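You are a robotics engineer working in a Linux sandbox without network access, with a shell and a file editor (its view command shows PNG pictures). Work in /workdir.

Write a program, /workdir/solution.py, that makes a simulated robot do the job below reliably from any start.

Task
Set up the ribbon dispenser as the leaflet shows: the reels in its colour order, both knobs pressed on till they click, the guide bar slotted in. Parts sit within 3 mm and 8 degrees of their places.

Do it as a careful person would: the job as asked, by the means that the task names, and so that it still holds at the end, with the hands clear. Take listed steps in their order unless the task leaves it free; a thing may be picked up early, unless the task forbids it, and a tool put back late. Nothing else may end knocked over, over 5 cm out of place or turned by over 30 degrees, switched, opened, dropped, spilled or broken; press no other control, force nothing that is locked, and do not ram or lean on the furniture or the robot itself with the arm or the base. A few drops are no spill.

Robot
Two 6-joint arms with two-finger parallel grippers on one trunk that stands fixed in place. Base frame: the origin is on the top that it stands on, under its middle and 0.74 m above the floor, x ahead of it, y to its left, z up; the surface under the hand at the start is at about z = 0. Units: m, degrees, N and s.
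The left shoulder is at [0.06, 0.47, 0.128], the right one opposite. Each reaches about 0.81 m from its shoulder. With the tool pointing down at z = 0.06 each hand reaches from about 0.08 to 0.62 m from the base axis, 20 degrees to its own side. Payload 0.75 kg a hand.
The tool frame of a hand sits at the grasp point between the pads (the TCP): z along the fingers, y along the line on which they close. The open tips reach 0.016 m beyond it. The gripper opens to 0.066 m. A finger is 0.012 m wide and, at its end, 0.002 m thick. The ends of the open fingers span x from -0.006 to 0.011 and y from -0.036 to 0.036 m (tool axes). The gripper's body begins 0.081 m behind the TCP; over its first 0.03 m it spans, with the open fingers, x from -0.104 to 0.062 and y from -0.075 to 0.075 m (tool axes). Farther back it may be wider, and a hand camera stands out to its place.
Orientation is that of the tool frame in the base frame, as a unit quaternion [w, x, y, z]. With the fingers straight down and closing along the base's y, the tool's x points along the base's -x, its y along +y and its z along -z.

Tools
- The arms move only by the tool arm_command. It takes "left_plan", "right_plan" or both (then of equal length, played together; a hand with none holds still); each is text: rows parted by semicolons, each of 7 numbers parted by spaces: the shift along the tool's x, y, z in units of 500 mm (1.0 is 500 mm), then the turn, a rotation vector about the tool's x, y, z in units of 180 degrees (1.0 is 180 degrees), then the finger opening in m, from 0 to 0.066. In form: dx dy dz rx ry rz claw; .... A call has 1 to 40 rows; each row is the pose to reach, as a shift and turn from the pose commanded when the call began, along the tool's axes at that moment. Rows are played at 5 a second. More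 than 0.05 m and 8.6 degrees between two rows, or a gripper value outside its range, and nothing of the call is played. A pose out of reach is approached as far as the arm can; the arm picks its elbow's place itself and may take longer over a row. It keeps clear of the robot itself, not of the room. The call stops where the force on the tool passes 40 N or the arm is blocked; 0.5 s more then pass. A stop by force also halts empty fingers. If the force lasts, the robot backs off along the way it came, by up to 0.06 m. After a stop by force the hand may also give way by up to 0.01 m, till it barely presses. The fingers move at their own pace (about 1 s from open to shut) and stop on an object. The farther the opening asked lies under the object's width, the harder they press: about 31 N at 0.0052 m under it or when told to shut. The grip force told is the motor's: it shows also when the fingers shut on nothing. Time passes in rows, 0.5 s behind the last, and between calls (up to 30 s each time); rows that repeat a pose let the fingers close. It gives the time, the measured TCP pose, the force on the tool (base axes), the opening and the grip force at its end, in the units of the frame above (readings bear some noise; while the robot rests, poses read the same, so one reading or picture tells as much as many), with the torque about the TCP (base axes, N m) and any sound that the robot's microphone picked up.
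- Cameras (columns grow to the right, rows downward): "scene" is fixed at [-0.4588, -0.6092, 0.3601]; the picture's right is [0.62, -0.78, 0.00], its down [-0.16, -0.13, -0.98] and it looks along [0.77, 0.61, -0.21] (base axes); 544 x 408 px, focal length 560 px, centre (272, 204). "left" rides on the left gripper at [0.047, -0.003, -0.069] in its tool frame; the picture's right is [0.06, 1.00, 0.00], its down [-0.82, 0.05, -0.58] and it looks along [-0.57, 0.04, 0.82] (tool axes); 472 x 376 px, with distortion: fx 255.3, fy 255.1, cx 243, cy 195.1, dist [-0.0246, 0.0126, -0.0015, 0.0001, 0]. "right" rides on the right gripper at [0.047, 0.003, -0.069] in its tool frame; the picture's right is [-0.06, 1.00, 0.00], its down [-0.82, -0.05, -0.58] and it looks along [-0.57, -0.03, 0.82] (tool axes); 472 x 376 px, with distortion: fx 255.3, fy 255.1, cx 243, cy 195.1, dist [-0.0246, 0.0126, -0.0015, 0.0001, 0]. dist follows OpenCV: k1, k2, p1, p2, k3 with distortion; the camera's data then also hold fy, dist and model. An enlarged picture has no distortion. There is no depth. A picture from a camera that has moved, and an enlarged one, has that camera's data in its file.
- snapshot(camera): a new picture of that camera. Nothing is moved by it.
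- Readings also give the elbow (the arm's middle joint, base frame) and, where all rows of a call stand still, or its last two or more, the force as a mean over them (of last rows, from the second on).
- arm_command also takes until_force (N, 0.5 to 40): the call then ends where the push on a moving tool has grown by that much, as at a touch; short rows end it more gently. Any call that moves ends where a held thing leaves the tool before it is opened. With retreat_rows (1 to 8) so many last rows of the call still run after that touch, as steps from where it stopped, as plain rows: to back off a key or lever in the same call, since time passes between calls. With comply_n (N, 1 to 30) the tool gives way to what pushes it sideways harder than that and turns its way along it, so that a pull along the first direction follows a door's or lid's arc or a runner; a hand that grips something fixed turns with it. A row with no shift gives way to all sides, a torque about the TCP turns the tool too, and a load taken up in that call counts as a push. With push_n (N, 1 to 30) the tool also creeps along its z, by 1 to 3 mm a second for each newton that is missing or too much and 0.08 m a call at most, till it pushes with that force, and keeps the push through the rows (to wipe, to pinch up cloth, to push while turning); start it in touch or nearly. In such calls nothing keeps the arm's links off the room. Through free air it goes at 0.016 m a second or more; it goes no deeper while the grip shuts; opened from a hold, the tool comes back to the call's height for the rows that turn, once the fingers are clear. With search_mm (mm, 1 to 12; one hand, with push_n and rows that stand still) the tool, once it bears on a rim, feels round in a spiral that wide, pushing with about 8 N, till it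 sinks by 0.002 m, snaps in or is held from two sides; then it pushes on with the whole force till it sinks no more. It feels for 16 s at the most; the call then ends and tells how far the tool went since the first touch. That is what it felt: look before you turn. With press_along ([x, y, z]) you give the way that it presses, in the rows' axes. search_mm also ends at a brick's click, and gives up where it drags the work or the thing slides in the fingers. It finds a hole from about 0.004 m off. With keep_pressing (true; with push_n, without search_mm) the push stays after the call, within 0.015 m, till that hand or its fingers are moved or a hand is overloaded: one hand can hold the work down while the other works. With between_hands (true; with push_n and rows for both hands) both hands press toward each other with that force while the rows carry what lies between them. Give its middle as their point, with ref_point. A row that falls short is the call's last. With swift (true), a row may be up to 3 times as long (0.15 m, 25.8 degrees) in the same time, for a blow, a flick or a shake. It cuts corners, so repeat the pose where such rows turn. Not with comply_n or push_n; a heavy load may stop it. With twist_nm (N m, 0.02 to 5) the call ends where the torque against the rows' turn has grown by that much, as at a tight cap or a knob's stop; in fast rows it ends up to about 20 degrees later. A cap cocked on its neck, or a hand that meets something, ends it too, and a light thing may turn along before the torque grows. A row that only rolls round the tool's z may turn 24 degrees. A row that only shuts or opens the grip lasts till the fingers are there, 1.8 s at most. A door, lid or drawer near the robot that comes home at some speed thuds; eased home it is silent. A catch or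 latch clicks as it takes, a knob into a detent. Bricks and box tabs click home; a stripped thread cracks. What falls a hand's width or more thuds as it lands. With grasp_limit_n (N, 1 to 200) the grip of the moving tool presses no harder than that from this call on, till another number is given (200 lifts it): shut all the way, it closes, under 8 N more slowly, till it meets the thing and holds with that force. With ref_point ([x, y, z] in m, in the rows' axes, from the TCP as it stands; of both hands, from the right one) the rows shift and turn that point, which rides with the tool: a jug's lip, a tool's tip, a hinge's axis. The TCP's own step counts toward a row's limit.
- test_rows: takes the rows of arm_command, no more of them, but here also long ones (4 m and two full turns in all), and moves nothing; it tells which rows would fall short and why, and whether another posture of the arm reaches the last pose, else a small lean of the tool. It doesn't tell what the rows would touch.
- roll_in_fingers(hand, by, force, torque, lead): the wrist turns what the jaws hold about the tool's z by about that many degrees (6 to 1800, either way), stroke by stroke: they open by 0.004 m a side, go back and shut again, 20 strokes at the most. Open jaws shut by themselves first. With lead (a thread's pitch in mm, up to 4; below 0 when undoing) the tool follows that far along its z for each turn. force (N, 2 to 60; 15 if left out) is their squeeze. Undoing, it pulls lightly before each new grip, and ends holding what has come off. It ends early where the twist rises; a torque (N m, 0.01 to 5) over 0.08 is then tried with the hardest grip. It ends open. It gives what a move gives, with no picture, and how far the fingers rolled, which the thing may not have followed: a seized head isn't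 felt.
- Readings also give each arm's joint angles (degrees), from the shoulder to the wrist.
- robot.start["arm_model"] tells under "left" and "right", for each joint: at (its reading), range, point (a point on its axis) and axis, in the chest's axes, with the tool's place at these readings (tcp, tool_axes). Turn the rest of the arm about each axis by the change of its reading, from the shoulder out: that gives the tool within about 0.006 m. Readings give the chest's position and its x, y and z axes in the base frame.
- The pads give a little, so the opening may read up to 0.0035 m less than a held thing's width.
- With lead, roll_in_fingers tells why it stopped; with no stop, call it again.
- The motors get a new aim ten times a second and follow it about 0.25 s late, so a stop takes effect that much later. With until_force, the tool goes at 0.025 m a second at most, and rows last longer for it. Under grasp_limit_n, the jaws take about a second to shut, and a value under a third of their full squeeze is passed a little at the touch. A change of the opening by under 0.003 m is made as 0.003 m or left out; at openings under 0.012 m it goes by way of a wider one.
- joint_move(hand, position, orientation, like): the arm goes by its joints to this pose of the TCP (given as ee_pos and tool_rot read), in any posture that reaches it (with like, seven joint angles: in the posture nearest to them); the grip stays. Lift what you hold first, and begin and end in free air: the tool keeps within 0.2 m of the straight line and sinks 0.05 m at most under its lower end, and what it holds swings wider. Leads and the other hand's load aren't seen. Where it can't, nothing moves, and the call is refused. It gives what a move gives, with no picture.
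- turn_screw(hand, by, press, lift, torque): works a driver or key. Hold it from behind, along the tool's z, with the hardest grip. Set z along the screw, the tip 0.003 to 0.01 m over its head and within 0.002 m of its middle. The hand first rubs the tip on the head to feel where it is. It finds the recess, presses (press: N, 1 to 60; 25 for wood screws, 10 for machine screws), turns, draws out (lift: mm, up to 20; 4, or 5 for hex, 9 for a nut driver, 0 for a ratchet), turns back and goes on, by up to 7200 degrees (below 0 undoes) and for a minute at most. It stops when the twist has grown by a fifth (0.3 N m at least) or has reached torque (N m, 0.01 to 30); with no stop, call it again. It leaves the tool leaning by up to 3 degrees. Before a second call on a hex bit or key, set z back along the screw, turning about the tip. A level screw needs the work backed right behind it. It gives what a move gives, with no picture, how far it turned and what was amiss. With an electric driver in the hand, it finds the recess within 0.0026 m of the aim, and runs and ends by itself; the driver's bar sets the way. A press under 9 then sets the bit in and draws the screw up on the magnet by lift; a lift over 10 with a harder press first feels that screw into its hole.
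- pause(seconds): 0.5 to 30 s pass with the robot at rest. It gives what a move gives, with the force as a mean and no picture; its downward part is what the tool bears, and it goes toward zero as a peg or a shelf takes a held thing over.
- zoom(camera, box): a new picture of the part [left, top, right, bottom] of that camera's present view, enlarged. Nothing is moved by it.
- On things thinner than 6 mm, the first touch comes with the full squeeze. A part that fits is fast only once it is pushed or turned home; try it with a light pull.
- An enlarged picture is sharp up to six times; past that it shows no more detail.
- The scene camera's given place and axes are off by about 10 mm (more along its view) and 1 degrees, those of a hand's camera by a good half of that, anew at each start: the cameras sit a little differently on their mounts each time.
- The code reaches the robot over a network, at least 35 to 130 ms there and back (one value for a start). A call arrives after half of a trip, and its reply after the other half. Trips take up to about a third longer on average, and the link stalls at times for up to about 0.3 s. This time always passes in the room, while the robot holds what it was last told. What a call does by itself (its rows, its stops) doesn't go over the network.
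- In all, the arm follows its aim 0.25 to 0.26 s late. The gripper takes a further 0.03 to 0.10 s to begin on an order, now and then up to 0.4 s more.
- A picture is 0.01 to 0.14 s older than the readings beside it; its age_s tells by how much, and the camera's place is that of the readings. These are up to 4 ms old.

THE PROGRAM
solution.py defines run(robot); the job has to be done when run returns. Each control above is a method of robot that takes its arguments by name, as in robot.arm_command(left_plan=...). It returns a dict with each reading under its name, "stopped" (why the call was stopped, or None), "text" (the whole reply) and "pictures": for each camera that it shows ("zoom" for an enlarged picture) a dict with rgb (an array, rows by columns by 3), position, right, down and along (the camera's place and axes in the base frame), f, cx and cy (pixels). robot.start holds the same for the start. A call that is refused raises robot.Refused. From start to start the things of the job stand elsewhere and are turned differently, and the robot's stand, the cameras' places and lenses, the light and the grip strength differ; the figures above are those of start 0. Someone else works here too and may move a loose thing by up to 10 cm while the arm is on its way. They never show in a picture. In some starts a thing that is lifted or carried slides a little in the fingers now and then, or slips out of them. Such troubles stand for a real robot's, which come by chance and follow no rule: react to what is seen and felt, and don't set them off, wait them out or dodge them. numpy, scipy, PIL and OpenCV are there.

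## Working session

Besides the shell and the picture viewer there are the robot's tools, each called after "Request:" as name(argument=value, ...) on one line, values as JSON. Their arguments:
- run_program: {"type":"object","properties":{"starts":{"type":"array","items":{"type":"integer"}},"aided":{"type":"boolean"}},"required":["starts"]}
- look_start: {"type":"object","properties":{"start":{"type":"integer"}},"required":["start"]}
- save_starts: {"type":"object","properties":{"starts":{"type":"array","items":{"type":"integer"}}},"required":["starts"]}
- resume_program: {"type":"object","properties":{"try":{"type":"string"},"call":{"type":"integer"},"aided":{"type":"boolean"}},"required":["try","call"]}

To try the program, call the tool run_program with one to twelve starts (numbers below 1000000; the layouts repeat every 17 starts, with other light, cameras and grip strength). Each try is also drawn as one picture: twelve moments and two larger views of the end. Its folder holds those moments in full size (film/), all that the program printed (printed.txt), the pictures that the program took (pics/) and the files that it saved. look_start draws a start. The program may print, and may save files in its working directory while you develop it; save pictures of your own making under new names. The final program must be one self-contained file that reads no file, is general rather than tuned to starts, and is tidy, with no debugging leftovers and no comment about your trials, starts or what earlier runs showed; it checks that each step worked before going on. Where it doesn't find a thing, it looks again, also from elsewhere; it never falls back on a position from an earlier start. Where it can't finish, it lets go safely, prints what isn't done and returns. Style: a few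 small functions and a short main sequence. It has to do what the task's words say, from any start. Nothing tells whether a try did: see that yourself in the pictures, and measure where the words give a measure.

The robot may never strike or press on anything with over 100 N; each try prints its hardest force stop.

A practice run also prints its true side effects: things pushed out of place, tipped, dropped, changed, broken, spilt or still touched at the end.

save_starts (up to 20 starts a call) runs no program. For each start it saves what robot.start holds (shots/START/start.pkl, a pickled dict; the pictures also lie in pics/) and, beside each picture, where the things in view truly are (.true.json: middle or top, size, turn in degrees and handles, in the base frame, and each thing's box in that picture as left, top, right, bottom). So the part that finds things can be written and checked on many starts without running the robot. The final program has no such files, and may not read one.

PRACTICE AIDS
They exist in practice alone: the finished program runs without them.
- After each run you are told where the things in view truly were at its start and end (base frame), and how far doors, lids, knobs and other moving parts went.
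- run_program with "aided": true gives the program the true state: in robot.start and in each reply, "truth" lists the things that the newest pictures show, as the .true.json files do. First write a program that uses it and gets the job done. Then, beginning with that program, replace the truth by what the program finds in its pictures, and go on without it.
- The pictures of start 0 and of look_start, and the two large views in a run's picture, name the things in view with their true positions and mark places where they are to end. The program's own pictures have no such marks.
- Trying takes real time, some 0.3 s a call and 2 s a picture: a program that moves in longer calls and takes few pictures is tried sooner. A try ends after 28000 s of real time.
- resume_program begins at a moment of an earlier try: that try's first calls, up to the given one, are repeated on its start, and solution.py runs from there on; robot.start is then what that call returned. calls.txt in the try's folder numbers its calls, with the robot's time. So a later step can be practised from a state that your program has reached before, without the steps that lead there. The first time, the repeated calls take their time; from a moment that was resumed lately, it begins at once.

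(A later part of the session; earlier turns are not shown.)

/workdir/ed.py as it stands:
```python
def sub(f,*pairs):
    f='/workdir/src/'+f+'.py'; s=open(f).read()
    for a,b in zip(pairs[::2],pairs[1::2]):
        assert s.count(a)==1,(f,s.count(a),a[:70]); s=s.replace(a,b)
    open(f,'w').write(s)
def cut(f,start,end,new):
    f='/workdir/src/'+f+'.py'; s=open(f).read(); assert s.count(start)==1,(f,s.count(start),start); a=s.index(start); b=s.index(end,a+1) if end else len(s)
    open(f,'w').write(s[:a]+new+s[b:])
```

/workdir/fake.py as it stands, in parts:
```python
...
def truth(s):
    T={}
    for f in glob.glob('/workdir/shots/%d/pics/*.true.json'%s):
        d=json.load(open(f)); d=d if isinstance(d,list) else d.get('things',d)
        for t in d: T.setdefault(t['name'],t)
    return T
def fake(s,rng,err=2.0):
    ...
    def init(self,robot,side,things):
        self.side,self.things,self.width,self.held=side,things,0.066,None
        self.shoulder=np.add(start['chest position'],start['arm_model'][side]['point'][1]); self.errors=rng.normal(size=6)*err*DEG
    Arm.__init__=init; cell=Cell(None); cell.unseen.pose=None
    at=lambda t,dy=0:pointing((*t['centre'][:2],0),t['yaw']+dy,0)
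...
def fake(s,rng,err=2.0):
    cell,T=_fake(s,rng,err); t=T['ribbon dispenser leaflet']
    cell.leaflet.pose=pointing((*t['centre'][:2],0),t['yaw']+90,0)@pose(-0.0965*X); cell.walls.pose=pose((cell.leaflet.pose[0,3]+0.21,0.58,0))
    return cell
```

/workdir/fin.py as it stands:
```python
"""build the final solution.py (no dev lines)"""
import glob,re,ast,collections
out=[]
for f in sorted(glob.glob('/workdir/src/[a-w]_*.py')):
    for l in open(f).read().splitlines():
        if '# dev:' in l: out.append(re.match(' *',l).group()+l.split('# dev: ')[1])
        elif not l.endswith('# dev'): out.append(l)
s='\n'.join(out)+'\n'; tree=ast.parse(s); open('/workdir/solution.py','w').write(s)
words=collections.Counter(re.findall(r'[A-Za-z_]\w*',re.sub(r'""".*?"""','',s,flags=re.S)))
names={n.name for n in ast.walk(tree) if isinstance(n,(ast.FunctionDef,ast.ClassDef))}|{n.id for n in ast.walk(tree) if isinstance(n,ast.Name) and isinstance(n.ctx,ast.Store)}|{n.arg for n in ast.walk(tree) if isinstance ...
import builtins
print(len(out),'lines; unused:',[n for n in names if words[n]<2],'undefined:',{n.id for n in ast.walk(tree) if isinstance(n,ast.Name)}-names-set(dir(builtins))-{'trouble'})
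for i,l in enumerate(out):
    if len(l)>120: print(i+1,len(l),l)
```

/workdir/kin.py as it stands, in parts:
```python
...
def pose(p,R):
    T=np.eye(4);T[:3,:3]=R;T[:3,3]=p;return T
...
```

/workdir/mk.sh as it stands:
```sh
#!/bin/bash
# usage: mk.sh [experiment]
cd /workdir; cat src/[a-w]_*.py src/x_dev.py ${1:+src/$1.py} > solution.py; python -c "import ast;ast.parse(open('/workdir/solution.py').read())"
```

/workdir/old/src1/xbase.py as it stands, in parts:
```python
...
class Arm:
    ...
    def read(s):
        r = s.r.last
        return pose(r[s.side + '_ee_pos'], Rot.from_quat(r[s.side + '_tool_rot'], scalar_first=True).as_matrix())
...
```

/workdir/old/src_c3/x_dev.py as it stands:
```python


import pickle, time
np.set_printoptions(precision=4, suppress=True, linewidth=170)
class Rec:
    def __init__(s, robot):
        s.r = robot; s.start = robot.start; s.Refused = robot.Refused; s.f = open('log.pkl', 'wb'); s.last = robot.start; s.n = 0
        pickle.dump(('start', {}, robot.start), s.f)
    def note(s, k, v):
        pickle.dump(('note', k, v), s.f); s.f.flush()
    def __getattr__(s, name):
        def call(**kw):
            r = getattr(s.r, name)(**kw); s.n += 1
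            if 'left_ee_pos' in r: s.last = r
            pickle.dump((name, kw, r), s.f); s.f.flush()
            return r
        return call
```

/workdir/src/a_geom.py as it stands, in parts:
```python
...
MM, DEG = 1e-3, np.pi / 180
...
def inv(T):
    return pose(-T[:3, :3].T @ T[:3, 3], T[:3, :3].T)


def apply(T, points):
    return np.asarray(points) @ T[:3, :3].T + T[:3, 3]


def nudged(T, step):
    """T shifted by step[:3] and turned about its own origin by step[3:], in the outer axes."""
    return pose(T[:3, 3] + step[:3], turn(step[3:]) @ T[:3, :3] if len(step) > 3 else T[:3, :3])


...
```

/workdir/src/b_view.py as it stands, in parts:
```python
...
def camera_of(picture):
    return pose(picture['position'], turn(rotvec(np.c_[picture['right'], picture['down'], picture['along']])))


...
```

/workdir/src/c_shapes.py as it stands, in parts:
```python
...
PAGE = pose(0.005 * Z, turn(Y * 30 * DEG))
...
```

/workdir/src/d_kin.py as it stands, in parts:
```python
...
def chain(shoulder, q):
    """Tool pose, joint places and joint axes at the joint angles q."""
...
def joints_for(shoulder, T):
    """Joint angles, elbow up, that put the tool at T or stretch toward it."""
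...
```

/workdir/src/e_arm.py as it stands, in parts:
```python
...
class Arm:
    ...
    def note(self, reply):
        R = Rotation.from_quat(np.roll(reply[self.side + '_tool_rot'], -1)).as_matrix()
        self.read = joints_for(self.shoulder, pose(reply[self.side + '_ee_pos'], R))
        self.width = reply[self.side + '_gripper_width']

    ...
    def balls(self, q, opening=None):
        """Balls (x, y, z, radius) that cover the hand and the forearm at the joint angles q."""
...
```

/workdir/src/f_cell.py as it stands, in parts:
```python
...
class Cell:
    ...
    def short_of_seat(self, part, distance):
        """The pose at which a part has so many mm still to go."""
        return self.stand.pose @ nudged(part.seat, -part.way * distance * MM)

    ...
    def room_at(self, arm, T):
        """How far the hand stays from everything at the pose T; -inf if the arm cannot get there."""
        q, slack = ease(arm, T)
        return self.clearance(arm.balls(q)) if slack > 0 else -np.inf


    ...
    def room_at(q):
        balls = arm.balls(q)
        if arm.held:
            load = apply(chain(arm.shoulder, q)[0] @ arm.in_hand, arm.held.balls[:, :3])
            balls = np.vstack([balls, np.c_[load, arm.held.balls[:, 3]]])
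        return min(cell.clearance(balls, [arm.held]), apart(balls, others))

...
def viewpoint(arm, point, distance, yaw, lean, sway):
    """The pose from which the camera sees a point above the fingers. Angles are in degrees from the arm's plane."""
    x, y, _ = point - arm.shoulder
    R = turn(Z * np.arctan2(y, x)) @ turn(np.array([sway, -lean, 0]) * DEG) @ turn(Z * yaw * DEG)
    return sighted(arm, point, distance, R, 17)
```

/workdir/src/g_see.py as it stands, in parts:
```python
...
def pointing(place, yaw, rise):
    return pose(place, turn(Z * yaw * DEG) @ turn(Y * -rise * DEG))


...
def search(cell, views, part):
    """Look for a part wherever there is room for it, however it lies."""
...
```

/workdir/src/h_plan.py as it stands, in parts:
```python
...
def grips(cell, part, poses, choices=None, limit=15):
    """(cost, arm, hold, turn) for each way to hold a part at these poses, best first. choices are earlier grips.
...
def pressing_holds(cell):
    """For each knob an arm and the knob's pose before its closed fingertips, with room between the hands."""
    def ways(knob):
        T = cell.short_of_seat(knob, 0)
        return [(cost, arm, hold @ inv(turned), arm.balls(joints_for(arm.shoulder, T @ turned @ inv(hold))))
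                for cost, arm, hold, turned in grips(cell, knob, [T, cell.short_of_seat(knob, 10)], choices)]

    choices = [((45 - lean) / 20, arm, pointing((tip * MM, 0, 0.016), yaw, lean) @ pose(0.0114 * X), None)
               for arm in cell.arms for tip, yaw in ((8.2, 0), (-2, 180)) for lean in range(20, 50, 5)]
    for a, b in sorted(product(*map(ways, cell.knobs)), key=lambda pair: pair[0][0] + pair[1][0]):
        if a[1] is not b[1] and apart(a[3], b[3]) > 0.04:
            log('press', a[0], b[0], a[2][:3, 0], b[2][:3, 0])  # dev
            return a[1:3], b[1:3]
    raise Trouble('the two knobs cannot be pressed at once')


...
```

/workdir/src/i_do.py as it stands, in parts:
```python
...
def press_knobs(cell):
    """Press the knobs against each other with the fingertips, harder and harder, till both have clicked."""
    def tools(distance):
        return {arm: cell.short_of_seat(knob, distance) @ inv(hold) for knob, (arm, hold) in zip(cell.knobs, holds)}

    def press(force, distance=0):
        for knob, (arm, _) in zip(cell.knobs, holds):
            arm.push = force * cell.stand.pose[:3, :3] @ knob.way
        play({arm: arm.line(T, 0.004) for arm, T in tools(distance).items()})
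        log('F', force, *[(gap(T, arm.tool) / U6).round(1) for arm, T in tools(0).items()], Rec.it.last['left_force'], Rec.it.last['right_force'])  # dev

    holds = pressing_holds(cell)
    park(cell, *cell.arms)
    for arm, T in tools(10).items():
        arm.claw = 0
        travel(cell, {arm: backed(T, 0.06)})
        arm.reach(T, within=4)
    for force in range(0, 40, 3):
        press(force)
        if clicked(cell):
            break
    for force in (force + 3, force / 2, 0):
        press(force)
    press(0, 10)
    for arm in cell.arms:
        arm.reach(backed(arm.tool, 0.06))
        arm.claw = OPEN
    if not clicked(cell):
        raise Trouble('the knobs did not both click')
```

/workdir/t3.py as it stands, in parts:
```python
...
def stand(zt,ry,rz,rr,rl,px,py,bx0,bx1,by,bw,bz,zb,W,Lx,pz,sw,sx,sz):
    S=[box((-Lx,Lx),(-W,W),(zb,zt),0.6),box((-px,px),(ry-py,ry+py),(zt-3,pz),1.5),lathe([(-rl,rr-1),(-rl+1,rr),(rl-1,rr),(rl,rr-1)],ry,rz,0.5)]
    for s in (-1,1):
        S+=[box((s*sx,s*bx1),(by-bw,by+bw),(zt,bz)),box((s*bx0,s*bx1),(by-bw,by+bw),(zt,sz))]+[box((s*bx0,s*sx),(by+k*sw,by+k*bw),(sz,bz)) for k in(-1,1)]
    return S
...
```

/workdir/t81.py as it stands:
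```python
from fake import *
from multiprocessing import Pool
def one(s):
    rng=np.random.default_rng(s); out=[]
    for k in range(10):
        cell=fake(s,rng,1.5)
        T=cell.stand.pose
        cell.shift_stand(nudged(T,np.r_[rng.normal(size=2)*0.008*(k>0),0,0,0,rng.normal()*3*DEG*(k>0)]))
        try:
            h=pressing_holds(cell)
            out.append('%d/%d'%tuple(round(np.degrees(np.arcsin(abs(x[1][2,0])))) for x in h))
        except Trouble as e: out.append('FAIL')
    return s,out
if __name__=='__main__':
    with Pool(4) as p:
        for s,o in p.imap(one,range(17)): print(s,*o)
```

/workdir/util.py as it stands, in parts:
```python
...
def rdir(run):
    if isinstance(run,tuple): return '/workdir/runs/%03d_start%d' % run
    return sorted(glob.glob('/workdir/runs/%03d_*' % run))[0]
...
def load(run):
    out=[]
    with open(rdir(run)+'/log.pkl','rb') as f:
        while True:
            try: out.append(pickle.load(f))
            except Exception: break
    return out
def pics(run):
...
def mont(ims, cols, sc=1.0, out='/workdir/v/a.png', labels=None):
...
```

```bash
cd /workdir && python3 - <<'EOF' 2>&1 | head -40
from fake import *
for s in range(17):
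    T=truth(s); st=T['dispenser stand']; l=[t for n,t in T.items() if 'leaflet' in n]
    print(s,np.round(st['centre'][:2],3),round(st['yaw']),l and (np.round(l[0]['centre'],3),l[0]['yaw']))
EOF
```

```text
0 [0.293 0.051] -88 (array([0.519, 0.061, 0.133]), -91.0)
1 [0.296 0.065] 174 (array([ 0.529, -0.006,  0.133]), -90.0)
2 [0.286 0.023] -46 (array([0.575, 0.042, 0.133]), -91.0)
3 [0.291 0.003] 170 (array([0.613, 0.011, 0.133]), -92.0)
4 [0.288 0.023] 111 (array([0.571, 0.031, 0.133]), -91.0)
5 [ 0.253 -0.005] 26 []
6 [0.303 0.016] 167 (array([0.621, 0.02 , 0.133]), -90.0)
7 [0.282 0.036] 30 (array([0.57 , 0.046, 0.133]), -92.0)
8 [0.28  0.051] -95 (array([0.525, 0.065, 0.133]), -90.0)
9 [0.333 0.063] -52 (array([0.622, 0.066, 0.133]), -90.0)
10 [0.277 0.101] 9 (array([0.566, 0.038, 0.133]), -89.0)
11 [0.289 0.059] 47 (array([0.633, 0.086, 0.133]), -90.0)
12 [0.225 0.028] 47 (array([0.525, 0.015, 0.133]), -90.0)
13 [0.315 0.015] -90 (array([ 0.576, -0.02 ,  0.133]), -91.0)
14 [0.219 0.066] -69 (array([0.512, 0.13 , 0.133]), -87.0)
15 [0.257 0.053] -4 (array([ 0.572, -0.022,  0.133]), -92.0)
16 [0.271 0.043] 8 (array([0.525, 0.065, 0.133]), -90.0)
```

```bash
cd /workdir && sed -i "s/t=T\['ribbon dispenser leaflet'\]/t=T.get('ribbon dispenser leaflet',dict(centre=[0.53,0.03],yaw=-90))/" fake.py && sed -i 's/Pool(4)/Pool(2)/; s/0.008\*/0.012*/' t81.py && echo BEFORE && python3 t81.py 2>&1 | head -20
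cat > e14.py <<'EOF'
from ed import *
sub('h_plan',
'''    """For each knob an arm and the knob's pose before its closed fingertips, with room between the hands."""
    def ways(knob):
        T = cell.short_of_seat(knob, 0)
        return [(cost, arm, hold @ inv(turned), arm.balls(joints_for(arm.shoulder, T @ turned @ inv(hold))))
                for cost, arm, hold, turned in grips(cell, knob, [T, cell.short_of_seat(knob, 10)], choices)]

    choices = [((45 - lean) / 20, arm, pointing((tip * MM, 0, 0.016), yaw, lean) @ pose(0.0114 * X), None)
               for arm in cell.arms for tip, yaw in ((8.2, 0), (-2, 180)) for lean in range(20, 50, 5)]
''',
'''    """For each knob an arm and the knob's pose before its closed fingertips, with room between the hands.

    Fingers that lean by under 20 degrees meet the knob off its middle, so that is kept for cramped places."""
    def ways(knob):
        T = cell.short_of_seat(knob, 0)
        return [(cost, arm, hold @ inv(turned), arm.balls(joints_for(arm.shoulder, T @ turned @ inv(hold))))
                for cost, arm, hold, turned in grips(cell, knob, [T, cell.short_of_seat(knob, 8)], choices, 45)]

    choices = [((45 - lean) / 20 + 2 * max(20 - lean, 0), arm,
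                pointing((tip * MM, 0, 0.016), yaw, lean) @ pose(0.0114 * X), None)
               for arm in cell.arms for tip, yaw in ((8.2, 0), (-2, 180)) for lean in range(10, 50, 5)]
''')
sub('i_do','tools(10).items()','tools(8).items()','press(0, 10)','press(0, 8)')
EOF
python3 e14.py && python3 fin.py && echo AFTER && python3 t81.py 2>&1 | head -20
```

```text
BEFORE
0 45/45 45/45 45/45 45/40 45/45 45/45 45/45 45/45 45/45 45/45
1 20/40 20/40 20/35 20/35 20/45 20/40 20/35 FAIL 20/45 20/45
2 45/45 45/45 45/45 40/45 45/45 40/45 35/40 40/35 45/35 35/30
3 25/35 20/35 20/35 25/30 20/40 30/40 25/35 25/40 20/35 20/35
4 45/35 45/40 45/30 45/30 45/30 45/35 45/30 45/35 45/30 45/30
5 40/25 40/25 35/30 45/25 45/30 40/25 45/25 45/25 45/25 45/25
6 20/40 20/40 20/35 20/40 25/40 20/40 30/45 30/40 20/40 20/35
7 45/35 45/40 45/45 40/30 45/40 45/40 40/35 40/40 45/40 40/35
8 45/45 45/40 45/45 45/40 45/45 45/35 45/45 45/40 45/35 45/40
9 30/45 25/45 30/45 30/45 30/45 30/45 30/45 35/45 30/45 30/45
10 35/20 35/25 35/25 30/20 30/20 30/25 35/20 30/20 30/25 40/25
11 45/45 40/45 40/45 40/45 35/45 40/45 40/45 40/45 40/45 40/45
12 45/45 35/45 40/45 45/45 40/45 45/45 45/45 45/45 45/45 45/45
13 45/45 45/45 45/45 45/45 45/45 45/45 45/40 45/40 45/45 45/45
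14 30/45 40/45 35/45 20/45 40/45 45/45 25/45 30/45 25/45 35/45
15 25/20 40/20 45/20 35/20 25/20 25/20 30/20 25/20 45/20 25/20
16 30/25 25/20 30/25 30/25 35/25 35/20 30/25 30/25 FAIL 30/20
1615 lines; unused: [] undefined: set()
AFTER
0 45/45 45/45 45/45 45/40 45/45 45/45 45/45 45/45 45/45 45/45
1 20/40 20/40 20/35 20/35 20/45 20/40 20/35 15/40 20/45 20/45
2 45/45 45/45 45/45 40/45 45/45 40/45 35/40 40/35 45/35 35/35
3 25/35 20/35 20/35 20/30 20/40 30/40 25/35 25/40 20/35 20/35
4 45/35 45/40 45/30 45/30 45/30 45/35 45/30 45/35 45/30 45/30
5 45/25 45/25 35/35 45/25 45/30 40/25 45/25 45/25 45/25 45/25
6 25/40 20/40 20/40 20/40 25/40 20/40 30/45 30/40 20/40 20/40
7 45/35 45/40 45/45 40/30 45/40 45/40 40/35 40/40 45/40 40/35
8 45/45 45/40 45/45 45/40 45/45 45/35 45/45 45/40 45/35 45/40
9 30/45 25/45 30/45 30/45 30/45 30/45 30/45 35/45 30/45 30/45
10 35/20 40/25 35/25 30/20 30/20 30/25 35/20 30/20 30/25 40/25
11 45/45 40/45 40/45 40/45 35/45 40/45 40/45 40/45 40/45 40/45
12 45/45 35/45 40/45 45/45 40/45 45/45 45/45 45/45 45/45 45/45
13 45/45 45/45 45/45 45/45 45/45 45/45 45/40 45/40 45/45 45/45
14 30/45 40/45 35/45 20/45 40/45 45/45 25/45 30/45 25/45 35/45
15 25/20 45/20 45/20 35/20 25/20 25/20 30/20 25/20 45/20 25/20
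16 30/25 25/20 35/20 30/25 35/25 35/20 30/25 30/25 35/20 30/20
```

```bash
cd /workdir && cat > src/y8.py <<'EOF'


LEAN = 15
_grips = grips
def grips(cell, part, poses, choices=None, limit=15):
    if limit == 45 and poses[0][0, 3] > cell.stand.pose[0, 3]:
        choices = [c for c in choices if round(np.degrees(np.arcsin(abs(c[2][2, 0])))) == LEAN]
    return _grips(cell, part, poses, choices, limit)
EOF
./mk.sh y8
```

```text
(no output)
```

Request:
run_program(starts=[154,18,33], aided=true)

```text
start 154: the program ran to its end; ended at 788 s after 557 calls; force stops 0; side effects: none; picture: runs/031_start154/film.png
truly, at the start (base frame, m): dispenser stand middle [0.296, 0.065, 0.051], turned 174.0 degrees; ribbon reel middle [0.39, 0.402, 0.042], turned -51.0 degrees; ribbon reel middle [0.243, -0.304, 0.042], turned -34.0 degrees; ribbon reel middle [0.25, 0.406, 0.042], turned -180.0 degrees; ribbon reel middle [0.253, -0.137, 0.042], turned 65.0 degrees; ribbon reel middle [0.428, 0.295, 0.011], turned -115.0 degrees; ribbon reel middle [0.411, -0.146, 0.021], turned -170.0 degrees; guide bar middle [0.195, -0.27, 0.028], turned -90.0 degrees; end knob middle [0.24, 0.256, 0.029], turned -11.0 degrees; end knob middle [0.251, -0.2, 0.029], turned 180.0 degrees; ribbon dispenser leaflet middle [0.529, -0.006, 0.133], turned -90.0 degrees; reel and bar board middle [0.275, -0.27, 0.013], turned -90.0 degrees; reel board middle [0.277, 0.32, 0.01], turned -101.0 degrees
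truly, at the end (base frame, m): dispenser stand middle [0.292, 0.068, 0.051], turned 175.0 degrees; ribbon reel middle [0.362, 0.046, 0.083], turned -5.0 degrees; ribbon reel middle [0.338, 0.049, 0.083], turned -5.0 degrees; ribbon reel middle [0.314, 0.051, 0.083], turned 175.0 degrees; ribbon reel middle [0.269, 0.055, 0.083], turned -5.0 degrees; ribbon reel middle [0.245, 0.057, 0.083], turned -5.0 degrees; ribbon reel middle [0.221, 0.059, 0.083], turned 175.0 degrees; guide bar middle [0.297, 0.111, 0.045], turned -5.0 degrees; end knob middle [0.197, 0.061, 0.084], turned -95.0 degrees; end knob middle [0.385, 0.044, 0.084], turned 85.0 degrees; reel board middle [0.276, 0.32, 0.01], turned -101.0 degrees; reel and bar board middle [0.274, -0.27, 0.013], turned -90.0 degrees
The dispenser is set up.

start 18: the program ran to its end; ended at 1013 s after 735 calls; force stops 0; side effects: none; picture: runs/031_start18/film.png
truly, at the start (base frame, m): dispenser stand middle [0.296, 0.065, 0.051], turned 174.0 degrees; ribbon reel middle [0.39, 0.402, 0.042], turned -51.0 degrees; ribbon reel middle [0.243, -0.304, 0.042], turned -34.0 degrees; ribbon reel middle [0.25, 0.406, 0.042], turned -180.0 degrees; ribbon reel middle [0.253, -0.137, 0.042], turned 65.0 degrees; ribbon reel middle [0.428, 0.295, 0.011], turned -115.0 degrees; ribbon reel middle [0.411, -0.146, 0.021], turned -170.0 degrees; guide bar middle [0.195, -0.27, 0.028], turned -90.0 degrees; end knob middle [0.24, 0.256, 0.029], turned -11.0 degrees; end knob middle [0.25, -0.201, 0.029], turned 180.0 degrees; reel and bar board middle [0.275, -0.27, 0.013], turned -90.0 degrees; ribbon dispenser leaflet middle [0.529, -0.006, 0.133], turned -90.0 degrees; reel board middle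 [0.277, 0.32, 0.01], turned -101.0 degrees
truly, at the end (base frame, m): dispenser stand middle [0.296, 0.061, 0.051], turned 173.0 degrees; ribbon reel middle [0.363, 0.038, 0.083], turned -7.0 degrees; ribbon reel middle [0.34, 0.041, 0.083], turned -7.0 degrees; ribbon reel middle [0.317, 0.043, 0.083], turned 173.0 degrees; ribbon reel middle [0.271, 0.049, 0.083], turned -6.0 degrees; ribbon reel middle [0.248, 0.051, 0.083], turned -7.0 degrees; ribbon reel middle [0.224, 0.054, 0.083], turned 173.0 degrees; guide bar middle [0.3, 0.104, 0.045], turned -7.0 degrees; end knob middle [0.2, 0.057, 0.084], turned 83.0 degrees; end knob middle [0.388, 0.035, 0.084], turned 83.0 degrees; reel board middle [0.277, 0.32, 0.01], turned -101.0 degrees; reel and bar board middle [0.275, -0.27, 0.013], turned -90.0 degrees
Trying again: the leaflet could not be read
Trying again: the leaflet could not be read
The dispenser is set up.

start 33: the program ran to its end; ended at 736 s after 616 calls; force stops 0; side effects: none; picture: runs/031_start33/film.png
truly, at the start (base frame, m): dispenser stand middle [0.271, 0.043, 0.051], turned 8.0 degrees; ribbon reel middle [0.306, 0.525, 0.011], turned -131.0 degrees; ribbon reel middle [0.412, -0.157, 0.021], turned -157.0 degrees; ribbon reel middle [0.406, 0.222, 0.018], turned 171.0 degrees; ribbon reel middle [0.255, -0.317, 0.042], turned -153.0 degrees; ribbon reel middle [0.27, 0.423, 0.042], turned 85.0 degrees; ribbon reel middle [0.259, -0.097, 0.042], turned -1.0 degrees; guide bar middle [0.195, -0.22, 0.028], turned -90.0 degrees; end knob middle [0.247, 0.281, 0.029], turned -2.0 degrees; end knob middle [0.25, -0.151, 0.029], turned 180.0 degrees; ribbon dispenser leaflet middle [0.525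, 0.065, 0.133], turned -90.0 degrees; reel and bar board middle [0.275, -0.22, 0.013], turned -90.0 degrees; reel board middle [0.274, 0.349, 0.01], turned -92.0 degrees
truly, at the end (base frame, m): dispenser stand middle [0.271, 0.043, 0.051], turned 8.0 degrees; ribbon reel middle [0.198, 0.048, 0.083], turned 8.0 degrees; ribbon reel middle [0.223, 0.051, 0.083], turned -172.0 degrees; ribbon reel middle [0.245, 0.055, 0.083], turned 8.0 degrees; ribbon reel middle [0.291, 0.061, 0.083], turned -172.0 degrees; ribbon reel middle [0.314, 0.064, 0.083], turned -172.0 degrees; ribbon reel middle [0.337, 0.068, 0.083], turned 8.0 degrees; guide bar middle [0.277, -0.001, 0.045], turned -172.0 degrees; end knob middle [0.362, 0.071, 0.084], turned 98.0 degrees; end knob middle [0.175, 0.045, 0.084], turned 98.0 degrees; reel board middle [0.274, 0.349, 0.01], turned -93.0 degrees; reel and bar board middle [0.275, -0.22, 0.013], turned -90.0 degrees
The dispenser is set up.
```

```bash
cd /workdir; for s in 154 18 33; do echo == $s; grep -n "press\| F \|SOUND\|TROUBLE" runs/031_start$s/log.txt | cut -c1-200 | head -32; done
```

```text
== 154
412: 651s c474 p237 press 13.56544149531586 1.1637634349414867 [-0.966  0.     0.259] [0.766 0.    0.643]
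415: 673s c482 p237 F 0 [ 1.8 -0.6  1.2  0.2 -0.3 -0.1] [-2.6 -0.5 -0.5  0.2  0.  -0.6] [-2.1, -5.0, 1.2] [14.1, 12.8, -1.6]
416: 674s c483 p237 F 3 [ 1.5 -0.8 -1.9 -0.2 -0.1  0.1] [-2.5 -0.6 -0.6 -0.   0.2 -0.2] [-3.1, 0.3, 0.6] [-7.8, -11.5, -0.8]
417: 675s c484 p237 F 6 [ 1.3  0.   0.6  0.2 -0.5 -0.1] [-2.3 -0.4 -0.   0.2  0.2 -0.5] [-5.9, -3.7, -4.8] [11.6, 6.5, -2.5]
418: 676s c485 p237 F 9 [ 1.4  0.   0.7  0.2 -0.5 -0.1] [-2.  -0.4  0.1 -0.1  0.3 -0.1] [-6.2, 5.3, 2.4] [0.3, -6.2, 0.8]
419: 677s c486 p237 F 12 [ 1.6  0.6  1.8  0.3 -0.5  0.1] [-1.9  0.1 -0.7 -0.1  0.3 -0.2] [-10.3, -1.2, 3.4] [2.6, -6.3, 0.1]
420: 678s c487 p237   SOUND heard: snap
421: 678s c487 p237 F 15 [ 0.2 -0.7 -2.6 -0.1 -0.3 -0.1] [-1.8  0.1 -0.8 -0.1  0.4 -0.1] [-11.0, 8.7, -0.1] [19.7, 6.3, 1.1]
422: 679s c488 p237   SOUND heard: snap
423: 679s c488 p237 F 18 [ 0.4 -0.2 -1.4 -0.1 -0.5  0. ] [-1.1 -1.  -0.5 -0.4  0.7  0. ] [-12.9, 9.5, 0.8] [1.4, -11.8, -1.5]
424: 680s c489 p237 F 21 [ 0.4  0.3 -1.2 -0.  -0.5  0.1] [-0.9 -0.6 -0.9 -0.2  0.7  0.1] [-13.5, 1.1, 2.4] [6.6, -7.3, -0.7]
425: 681s c490 p237 F 9.0 [ 0.3  0.7  1.7  0.1 -0.6  0.4] [-0.8  0.8 -1.7  0.1  0.3 -0. ] [-5.6, -3.8, -0.5] [5.2, 0.6, -1.6]
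426: 682s c491 p237 F 0 [ 0.7 -2.3 -2.6 -0.2  0.2 -0.2] [-1.2 -0.8 -0.1  0.   0.3  0.1] [-1.4, 2.4, -1.4] [8.0, 9.0, 1.2]
427: 683s c492 p237 F 0 [ 7.8 -1.   1.5  0.  -0.3  0.6] [-6.6  0.5  0.2 -0.1  0.1  0.1] [-0.2, -9.4, -1.7] [-11.8, -11.4, -0.7]
== 18
12:  80s c48 p23 TROUBLE the leaflet could not be read
15: 191s c99 p45 TROUBLE the leaflet could not be read
437: 867s c650 p347 press 13.418147176448088 1.17244296348949 [-0.966  0.     0.259] [0.766 0.    0.643]
440: 889s c658 p347 F 0 [ 1.7 -1.7  2.3  0.3 -0.5 -0. ] [-2.2 -2.4  2.6 -0.4 -0.1 -0.5] [-0.5, 1.7, -5.1] [14.0, 11.8, -0.7]
441: 890s c659 p347 F 3 [ 1.7 -0.5  0.4 -0.1 -0.2 -0.1] [-1.6  1.1 -2.9  0.4  0.2  0.1] [-2.8, -0.6, 3.3] [-7.7, -12.7, -0.6]
442: 891s c660 p347 F 6 [ 1.6  0.3  1.9  0.2 -0.5 -0. ] [-1.7 -0.7  1.2 -0.3  0.2 -0.1] [-5.8, 1.6, -5.1] [16.1, 10.1, -1.4]
443: 892s c661 p347 F 9 [ 1.6 -1.  -2.1 -0.1 -0.3 -0.5] [-1.4 -0.5  1.  -0.2  0.1  0. ] [-6.4, 1.3, 2.0] [5.9, -3.2, 0.5]
444: 893s c662 p347 F 12 [ 1.6 -1.  -2.1 -0.2 -0.3 -0.6] [-1.5  1.2 -1.8  0.1  0.  -0.3] [-9.1, -1.5, 3.0] [0.8, -8.8, 0.0]
445: 894s c663 p347 F 15 [ 1.9 -0.  -0.6  0.2 -0.6  0. ] [-1.1 -0.4 -0.5 -0.1  0.3 -0.2] [-10.6, 5.3, -3.7] [-2.8, -11.6, -0.8]
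446: 895s c664 p347   SOUND heard: snap
447: 895s c664 p347 F 18 [ 1.   2.3  3.2  0.2 -0.3 -0.2] [-0.5 -1.   0.4 -0.3  0.2 -0. ] [-10.3, 8.7, 1.4] [6.7, -7.8, -3.8]
448: 897s c665 p347   SOUND heard: snap
449: 897s c665 p347 F 21 [ 0.7  2.3  3.8  0.5 -0.7 -0. ] [-0.2  0.9 -1.2  0.1  0.2 -0.2] [-13.6, 0.9, 2.5] [21.4, 7.6, -1.2]
450: 898s c666 p347 F 24 [ 0.6  1.8  0.6  0.3 -0.5 -0.5] [-0.3 -0.2 -0.3 -0.4  0.2  0.2] [-14.3, 8.7, 0.7] [12.5, -4.4, 1.8]
451: 899s c667 p347 F 10.5 [ 0.8  1.6  0.4  0.1 -0.5 -0. ] [-0.5 -1.3  1.  -0.1  0.2 -0.1] [-7.4, 6.5, -3.4] [-3.6, -11.2, -0.9]
452: 900s c668 p347 F 0 [ 0.8 -0.9  0.5 -0.2  0.1  0.2] [-0.4  0.6 -0.7  0.2  0.1 -0.1] [-1.6, -4.8, 0.8] [5.6, 4.4, -3.6]
453: 901s c669 p347 F 0 [ 7.  -0.1 -0.4  0.1 -0.   0.2] [-8.2  1.1  1.3 -0.1  0.1  0.1] [0.0, -4.1, -2.6] [-11.8, -11.2, -1.3]
== 33
414: 636s c551 p306 press 1.3996379493144318 12.390527011021838 [-0.819  0.     0.574] [-0.966  0.     0.259]
417: 654s c558 p306 F 0 [-1.8 -0.3 -0.6 -0.2 -0.1  0.1] [ 1.2  0.7  1.6  0.1 -0.2  0.1] [11.5, -8.7, -1.0] [-1.1, -9.6, -0.5]
418: 655s c559 p306 F 3 [-1.8  0.5 -0.5  0.1  0.   0.3] [ 1.   1.8 -0.7  0.2 -0.2 -0. ] [-0.5, 2.0, 0.8] [-2.9, 0.7, -4.4]
419: 656s c560 p306 F 6 [-1.7  0.6 -0.6  0.1  0.3  0.2] [ 0.9  1.5 -1.2  0.2 -0.1  0.4] [-1.7, 6.4, -1.0] [-4.1, -5.1, -2.6]
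420: 657s c561 p306 F 9 [-1.6  0.7 -0.4  0.3  0.3  0.1] [ 1.   0.8 -1.   0.  -0.4 -0.3] [3.7, 3.4, 0.9] [-6.0, 2.0, -0.3]
421: 658s c562 p306 F 12 [-1.5  0.5 -0.3  0.2  0.3 -0.1] [ 1.   0.6 -0.9 -0.1 -0.2  0.1] [5.5, 3.1, -3.2] [-8.8, -5.8, -1.7]
422: 659s c563 p306 F 15 [-1.5  0.  -1.3  0.   0.3 -0. ] [ 0.9  0.5 -0.7 -0.  -0.2  0.4] [6.3, 5.1, -2.4] [-10.3, 6.3, -0.1]
423: 660s c564 p306 F 18 [-1.4 -0.1 -1.4 -0.1  0.4 -0. ] [ 0.7 -0.7 -0.2  0.1 -0.4  0. ] [3.2, 8.2, -0.4] [-13.2, -4.9, -1.5]
424: 661s c565 p306   SOUND heard: snap, snap
425: 661s c565 p306 F 21 [-0.3  0.   0.2  0.1  0.5 -0.2] [-0.2 -1.1  0.   0.  -0.4 -0.1] [9.5, 5.0, -2.0] [-13.7, -1.9, -5.3]
426: 662s c566 p306 F 24 [-0.  -0.7 -1.4  0.   0.5 -0.2] [-0.2 -1.3  0.   0.  -0.5 -0.2] [10.7, 5.2, 1.2] [-14.4, 0.1, 2.3]
427: 663s c567 p306 F 10.5 [-0.2 -0.3 -1.6  0.1  0.6 -0.1] [ 0.1 -1.5 -0.  -0.1 -0.6 -0.3] [12.7, -4.6, 0.9] [-6.6, -0.5, -2.4]
428: 664s c568 p306 F 0 [-0.7 -0.1  0.  -0.  -0.1  0.2] [ 0.3  0.7 -0.7  0.2  0.1  0.2] [4.7, -4.8, -1.0] [0.4, -5.3, -2.2]
429: 665s c569 p306 F 0 [-7.1 -1.5 -0.3 -0.1  0.1  0.1] [ 7.6  1.6 -0.4 -0.  -0.2  0.1] [-9.4, 7.7, -0.5] [-0.7, 12.5, -1.9]
```

```bash
cd /workdir && head -50 runs/031_start18/log.txt | cut -c1-160; ls runs/031_start18 | head; ls runs/031_start18/pics | wc -l; cat util.py | head -50; cat t40.py | head -40
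```

```text
  62s c32 p13 calibration 11 0.1
  80s c48 p23 calibration 23 0.2
  80s c48 p23 found red reel 0.41 [ 0.388  0.404  0.04  -0.627  0.779  0.004]
  80s c48 p23 found yellow reel 0.49 [ 0.243 -0.303  0.043 -0.826  0.563  0.029]
  80s c48 p23 found green reel 0.38 [ 0.248  0.408  0.041  0.999  0.018 -0.028]
  80s c48 p23 found blue reel 0.50 [ 0.252 -0.136  0.042  0.436  0.9    0.021]
  80s c48 p23 found purple reel 0.62 [ 0.412 -0.144  0.021 -0.409 -0.129  0.904]
  80s c48 p23 found pink reel 0.58 [ 0.427  0.297  0.014 -0.074  0.089  0.993]
  80s c48 p23 found guide bar 0.45 [ 0.195 -0.269  0.028 -0.003  1.     0.   ]
  80s c48 p23 found knob 0.70 [0.24  0.257 0.028 0.206 0.977 0.05 ]
  80s c48 p23 found knob 0.74 [ 0.251 -0.199  0.029 -0.027  0.992  0.126]
  80s c48 p23 TROUBLE the leaflet could not be read
 173s c83 p35 calibration 12 0.12
 191s c99 p45 calibration 24 0.39
 191s c99 p45 TROUBLE the leaflet could not be read
 267s c134 p57 calibration 12 0.13
 284s c150 p67 calibration 23 0.41
 305s c153 p68 SAVE
 309s c157 p70 move green reel left cost -0.3 pitch -10 False
 313s c160 p72   see 0.64 [-3.   1.2 -0.   0.  -0.2  0.1]
 315s c161 p72     miss [-0.6  0.1  0.2] [ 1  1  1  1 -1 -1]
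 315s c163 p74   see 0.62 [-0.9  0.5  0.9 -0.   0.   0. ]
 317s c164 p74     miss [-0.5  1.5 -0.2] [ 1  1  1  1 -1 -1]
 319s c165 p74   grip 0.0526 [-1.2  2.6 -1.6  0.1  0.1  0.4]
 321s c168 p76   hold 0.54 [ 0.8  0.2 -0.7  0.  -0.1  0.1]
 324s c171 p78   hold 0.62 [-0. -0.  0. -0. -0.  0.]
 324s c171 p78   stand 0.52 [-2.9  1.3 -0.4 -0.2 -1.1  0.5]
 324s c171 p78   off [91.  57.9]
 327s c174 p80   hold 0.60 [ 0.  0. -0.  0. -0.  0.]
 327s c174 p80   stand 0.62 [-1.1  0.3  0.1  0.   0.1  0.1]
 327s c174 p80   off [99.3  1.3]
 328s c175 p80     miss [ 0.2 -1.1  0.5] [-1 -1  1 -1 -1 -1]
 329s c176 p80     miss [ 0.7 -0.2  0.1] [-1 -1  1  1 -1 -1]
 329s c178 p82   hold 0.64 [-0.  0.  0. -0.  0.  0.]
 329s c178 p82   stand 0.60 [-0.   0.2 -0.1  0.1 -0.   0.1]
 329s c178 p82   off [87.1  0.5]
 332s c181 p84   hold 0.65 [-0.  0. -0.  0.  0.  0.]
 332s c181 p84   stand 0.52 [-0.2  0.1  0.3 -0.1 -0.1 -0. ]
 332s c181 p84   off [77.8  0.9]
 332s c183 p86   hold 0.65 [-0.  0. -0.  0.  0. -0.]
 332s c183 p86   stand 0.52 [ 0.1 -0.  -0.2  0.  -0.1 -0. ]
 332s c183 p86   off [77.8  0.8]
 335s c186 p88   hold 0.64 [ 0. -0. -0.  0.  0. -0.]
 335s c186 p88   stand 0.83 [-0.1  0.5  0.6 -0.1  0.4 -0. ]
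 335s c186 p88   off [47.1  0.7]
 337s c189 p90   hold 0.63 [-0. -0. -0.  0. -0. -0.]
 337s c189 p90   stand 0.69 [ 0.5  0.5  0.1 -0.  -0.3 -0.1]
 337s c189 p90   off [17.   0.5]
 339s c192 p92   hold 0.65 [ 0.  0.  0. -0. -0. -0.]
 339s c192 p92   stand 0.69 [-0.5  0.2  0.3 -0.1  0.3 -0. ]
calls.txt
film
film.png
log.pkl
log.txt
pics
printed.txt
solution.py
740
import os; os.environ["OPENBLAS_NUM_THREADS"]="1"; os.environ["OMP_NUM_THREADS"]="1"
import pickle, numpy as np, cv2, glob
np.set_printoptions(precision=4, suppress=True, linewidth=170)
def rdir(run):
    if isinstance(run,tuple): return '/workdir/runs/%03d_start%d' % run
    return sorted(glob.glob('/workdir/runs/%03d_*' % run))[0]
import functools
@functools.lru_cache(6)
def load(run):
    out=[]
    with open(rdir(run)+'/log.pkl','rb') as f:
        while True:
            try: out.append(pickle.load(f))
            except Exception: break
    return out
def pics(run):
    out=[]; last=None; tag=None
    for n,kw,r in load(run):
        if n=='note':
            if kw=='tag': tag=r
            continue
        if 'left_ee_pos' in r: last=r
        for c,p in r.get('pictures',{}).items():
            p=dict(p); p['cam']=kw.get('camera',c); p['zoom']=c=='zoom'; p['read']=last; p['truth']=r.get('truth'); p['tag']=tag; out.append(p)
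    return out
def mont(ims, cols, sc=1.0, out='/workdir/v/a.png', labels=None):
    ims=[cv2.resize(np.ascontiguousarray(i),None,fx=sc,fy=sc,interpolation=cv2.INTER_AREA if sc<1 else cv2.INTER_CUBIC) for i in ims]
    H=max(i.shape[0] for i in ims); W=max(i.shape[1] for i in ims)
    M=np.zeros(((len(ims)+cols-1)//cols*H,cols*W,3),np.uint8)
    for k,i in enumerate(ims):
        r,c=divmod(k,cols)
        M[r*H:r*H+i.shape[0],c*W:c*W+i.shape[1]]=i if i.ndim==3 else i[...,None]
        cv2.putText(M,str(labels[k] if labels is not None else k),(c*W+3,r*H+H-6),0,0.45,(255,255,0),1)
    cv2.imwrite(out,M[...,::-1])
"""offline views of a run with the final calibration: views_of(run, ks)"""
from sh import *
def notes(run,kind): return {x[0]:x[1] for n,kw,x in load(run) if n=='note' and kw==kind}
def views_of(run,ks,things=None):
    P=pics(run); N=notes(run,'view'); C=list(notes(run,'cell').values())[0]; out=[]
    for k in ks:
        v,_=getview(run,k); side=P[k]['cam']; a=C['arms'][side=='right']; r=P[k]['read']
        R=Rotation.from_quat(np.roll(r[side+'_tool_rot'],-1)).as_matrix(); rd=joints_for(a['shoulder'],pose(r[side+'_ee_pos'],R))
        cam=chain(a['shoulder'],rd+a['errors']+FLEX*own_load(rd))[0]@a['mount']
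        w=View(P[k],cam,v.masks,v.things if things is None else things,a['gains']); w.truth=v.truth; out.append(w)
    return out
if __name__=='__main__':
    ims=[]
    for s in (18,19,25,33):
        V=views_of((17,s),range(14,24)); tr=[t for v in V for t in v.truth if t['name']=='guide bar'][0]; c=np.array(tr['centre'])
        V=sorted([v for v in V if v.shows(c[None])[0]],key=lambda v:length(v.eye-c))
        for v in V[:2]:
            ims+=[draw(v,None,sc=0.8),cv2.resize((brown(v.rgb)*255).astype(np.uint8),None,fx=0.8,fy=0.8)]
    mont(ims,4)
```

```bash
cd /workdir && python3 fin.py && cat > t82.py <<'EOF'
from fake import *
from collections import Counter
ANG=[(-40, 40, -20), (-40, 30, 0), (0, 45, -30), (0, 20, 0)]
for s in range(17):
    rng=np.random.default_rng(s); rows=[]
    for k in range(8):
        cell=fake(s,rng,1.8)
        p=apply(cell.leaflet.pose @ PAGE, (0, -0.155, 0.06))
        rows.append([max(cell.room_at(arm,viewpoint(arm,p,0.3,*a)) for arm in cell.arms)/MM for a in ANG])
    rows=np.array(rows); print(s,p.round(2),(rows>18).mean(0),np.median(rows,0).round())
EOF
python3 t82.py 2>&1 | head -20
```

```text
1615 lines; unused: [] undefined: set()
Traceback (most recent call last):
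  File "/workdir/t82.py", line 9, in <module>
    rows.append([max(cell.room_at(arm,viewpoint(arm,p,0.3,*a)) for arm in cell.arms)/MM for a in ANG])
                 ~~~^^^^^^^^^^^^^^^^^^^^^^^^^^^^^^^^^^^^^^^^^^^^^^^^^^^^^^^^^^^^^^^^
  File "/workdir/t82.py", line 9, in <genexpr>
    rows.append([max(cell.room_at(arm,viewpoint(arm,p,0.3,*a)) for arm in cell.arms)/MM for a in ANG])
                                      ~~~~~~~~~^^^^^^^^^^^^^^
  File "/workdir/solution.py", line 758, in viewpoint
    return sighted(arm, point, distance, R, 17)
  File "/workdir/solution.py", line 751, in sighted
    return pose(point + distance * R[:, 2] - tilted @ arm.mount[:3, 3], tilted)
                                                      ^^^^^^^^^
AttributeError: 'Arm' object has no attribute 'mount'
```

```bash
cd /workdir && python3 - <<'EOF'
from util import *
ims=[pics((31,18))[68]['rgb']]
for s in (154,33):
    import re
    l=[x for x in open(rdir((31,s))+'/log.txt') if 'SAVE' in x][0]; print(l.strip())
    ims.append(pics((31,s))[int(re.search(r' p(\d+)',l).group(1))]['rgb'])
mont(ims,3)
EOF
```

```text
116s c51 p24 SAVE
110s c52 p24 SAVE
```

View /workdir/v/a.png

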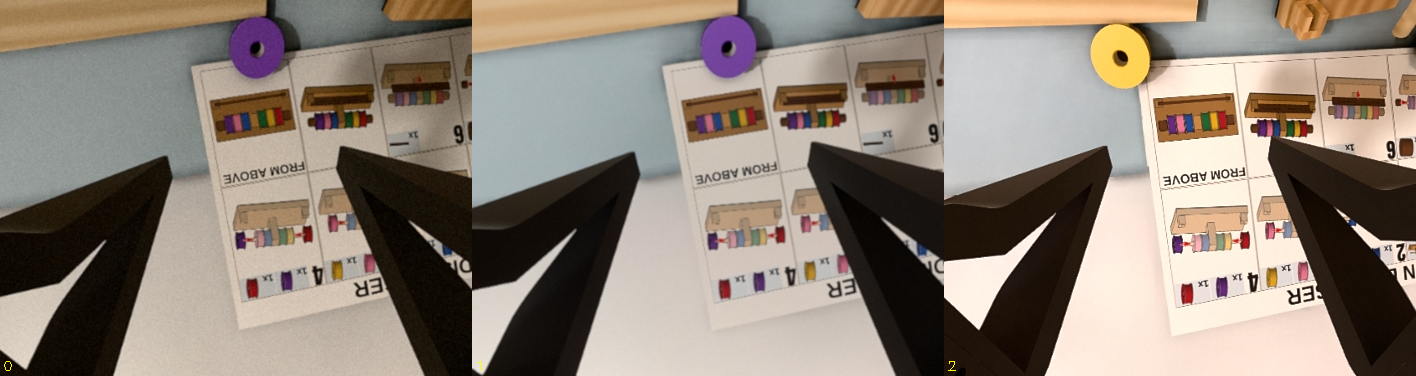

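```bash
cd /workdir && python3 - <<'EOF'
s=open('fake.py').read()
s=s.replace("self.errors=rng.normal(size=6)*err*DEG","self.errors=rng.normal(size=6)*err*DEG\n        self.note(start); self.mount=nudged(inv(chain(self.shoulder,self.read)[0])@camera_of(start['pictures'][side]),rng.normal(size=3)*0.005)")
open('fake.py','w').write(s)
EOF
python3 t82.py 2>&1 | head -20
```

```text
0 [ 0.45 -0.09  0.06] [1.   1.   1.   0.75] [ 74.  89.  49. 109.]
1 [ 0.46 -0.16  0.06] [1. 1. 1. 1.] [ 45.  82.  49. 111.]
2 [ 0.51 -0.11  0.06] [1. 1. 1. 0.] [ 63.  83.  60. -inf]
3 [ 0.54 -0.14  0.06] [1. 1. 1. 0.] [ 55.  79.  70. -inf]
4 [ 0.5  -0.12  0.06] [1. 1. 1. 0.] [ 67. 100.  77. -inf]
5 [ 0.46 -0.12  0.06] [1. 1. 1. 1.] [ 66.  79.  62. 112.]
6 [ 0.55 -0.14  0.06] [1. 1. 1. 0.] [ 48.  78.  54. -inf]
7 [ 0.5  -0.11  0.06] [1. 1. 1. 0.] [136.  77.  84. -inf]
8 [ 0.46 -0.09  0.06] [1.    1.    1.    0.125] [ 68.  88.  53. -inf]
9 [ 0.56 -0.09  0.06] [1. 1. 1. 0.] [ 65. 101.  71. -inf]
10 [ 0.5  -0.12  0.06] [1. 1. 1. 0.] [179.  85. 133. -inf]
11 [ 0.57 -0.07  0.06] [1. 1. 1. 0.] [ 73. 100.  83. -inf]
12 [ 0.46 -0.14  0.06] [1. 1. 1. 1.] [ 66.  82.  57. 114.]
13 [ 0.51 -0.17  0.06] [1. 1. 1. 1.] [ 49.  84.  50. 117.]
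14 [ 0.45 -0.03  0.06] [1. 1. 1. 0.] [ 81. 121.  76. -inf]
15 [ 0.5  -0.17  0.06] [1. 1. 1. 1.] [ 48.  77.  58. 114.]
16 [ 0.46 -0.09  0.06] [1.    1.    1.    0.125] [ 68.  89.  45. -inf]
```

```bash
cd /workdir && python3 - <<'EOF' 2>&1 | head -40
from util import *
N={x[0]:x[1] for n,kw,x in load((31,18)) if n=='note' and kw=='view'}
for k in (24,46,68):
    print(k,[(n,T[:3,3].round(3),round(np.degrees(np.arctan2(T[1,0],T[0,0])))) for n,T in N[k]['things'] if n in('leaflet','walls','board','stand','unseen space') and T is not None])
P=pics((31,18)); mont([P[k]['rgb'] for k in range(14,24)],4,0.75,labels=range(14,24))
EOF
```

```text
24 [('walls', array([0.846, 0.652, 0.   ]), 0), ('leaflet', array([0.636, 0.19 , 0.006]), -1), ('stand', array([0.297, 0.066, 0.   ]), 175), ('board', array([0.277, 0.321, 0.   ]), 79), ('board', array([ 0.275, -0.268,  0.   ]), 90)]
46 [('walls', array([0.849, 0.648, 0.   ]), 0), ('leaflet', array([0.639, 0.189, 0.001]), -1), ('stand', array([0.297, 0.066, 0.   ]), 175), ('board', array([0.277, 0.321, 0.   ]), 79), ('board', array([ 0.275, -0.268,  0.   ]), 90), ('board', array([0.276, 0.32 , 0.   ]), 79), ('board', array([ 0.278, -0.269,  0.   ]), 90)]
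68 [('walls', array([0.642, 0.652, 0.   ]), 0), ('leaflet', array([ 0.432, -0.005,  0.002]), 0), ('stand', array([0.297, 0.065, 0.   ]), 175), ('board', array([0.277, 0.321, 0.   ]), 79), ('board', array([ 0.275, -0.268,  0.   ]), 90), ('board', array([0.276, 0.32 , 0.   ]), 79), ('board', array([ 0.278, -0.269,  0.   ]), 90), ('board', array([0.276, 0.32 , 0.   ]), 79), ('board', array([ 0.276, -0.269,  0.   ]), 90)]
```

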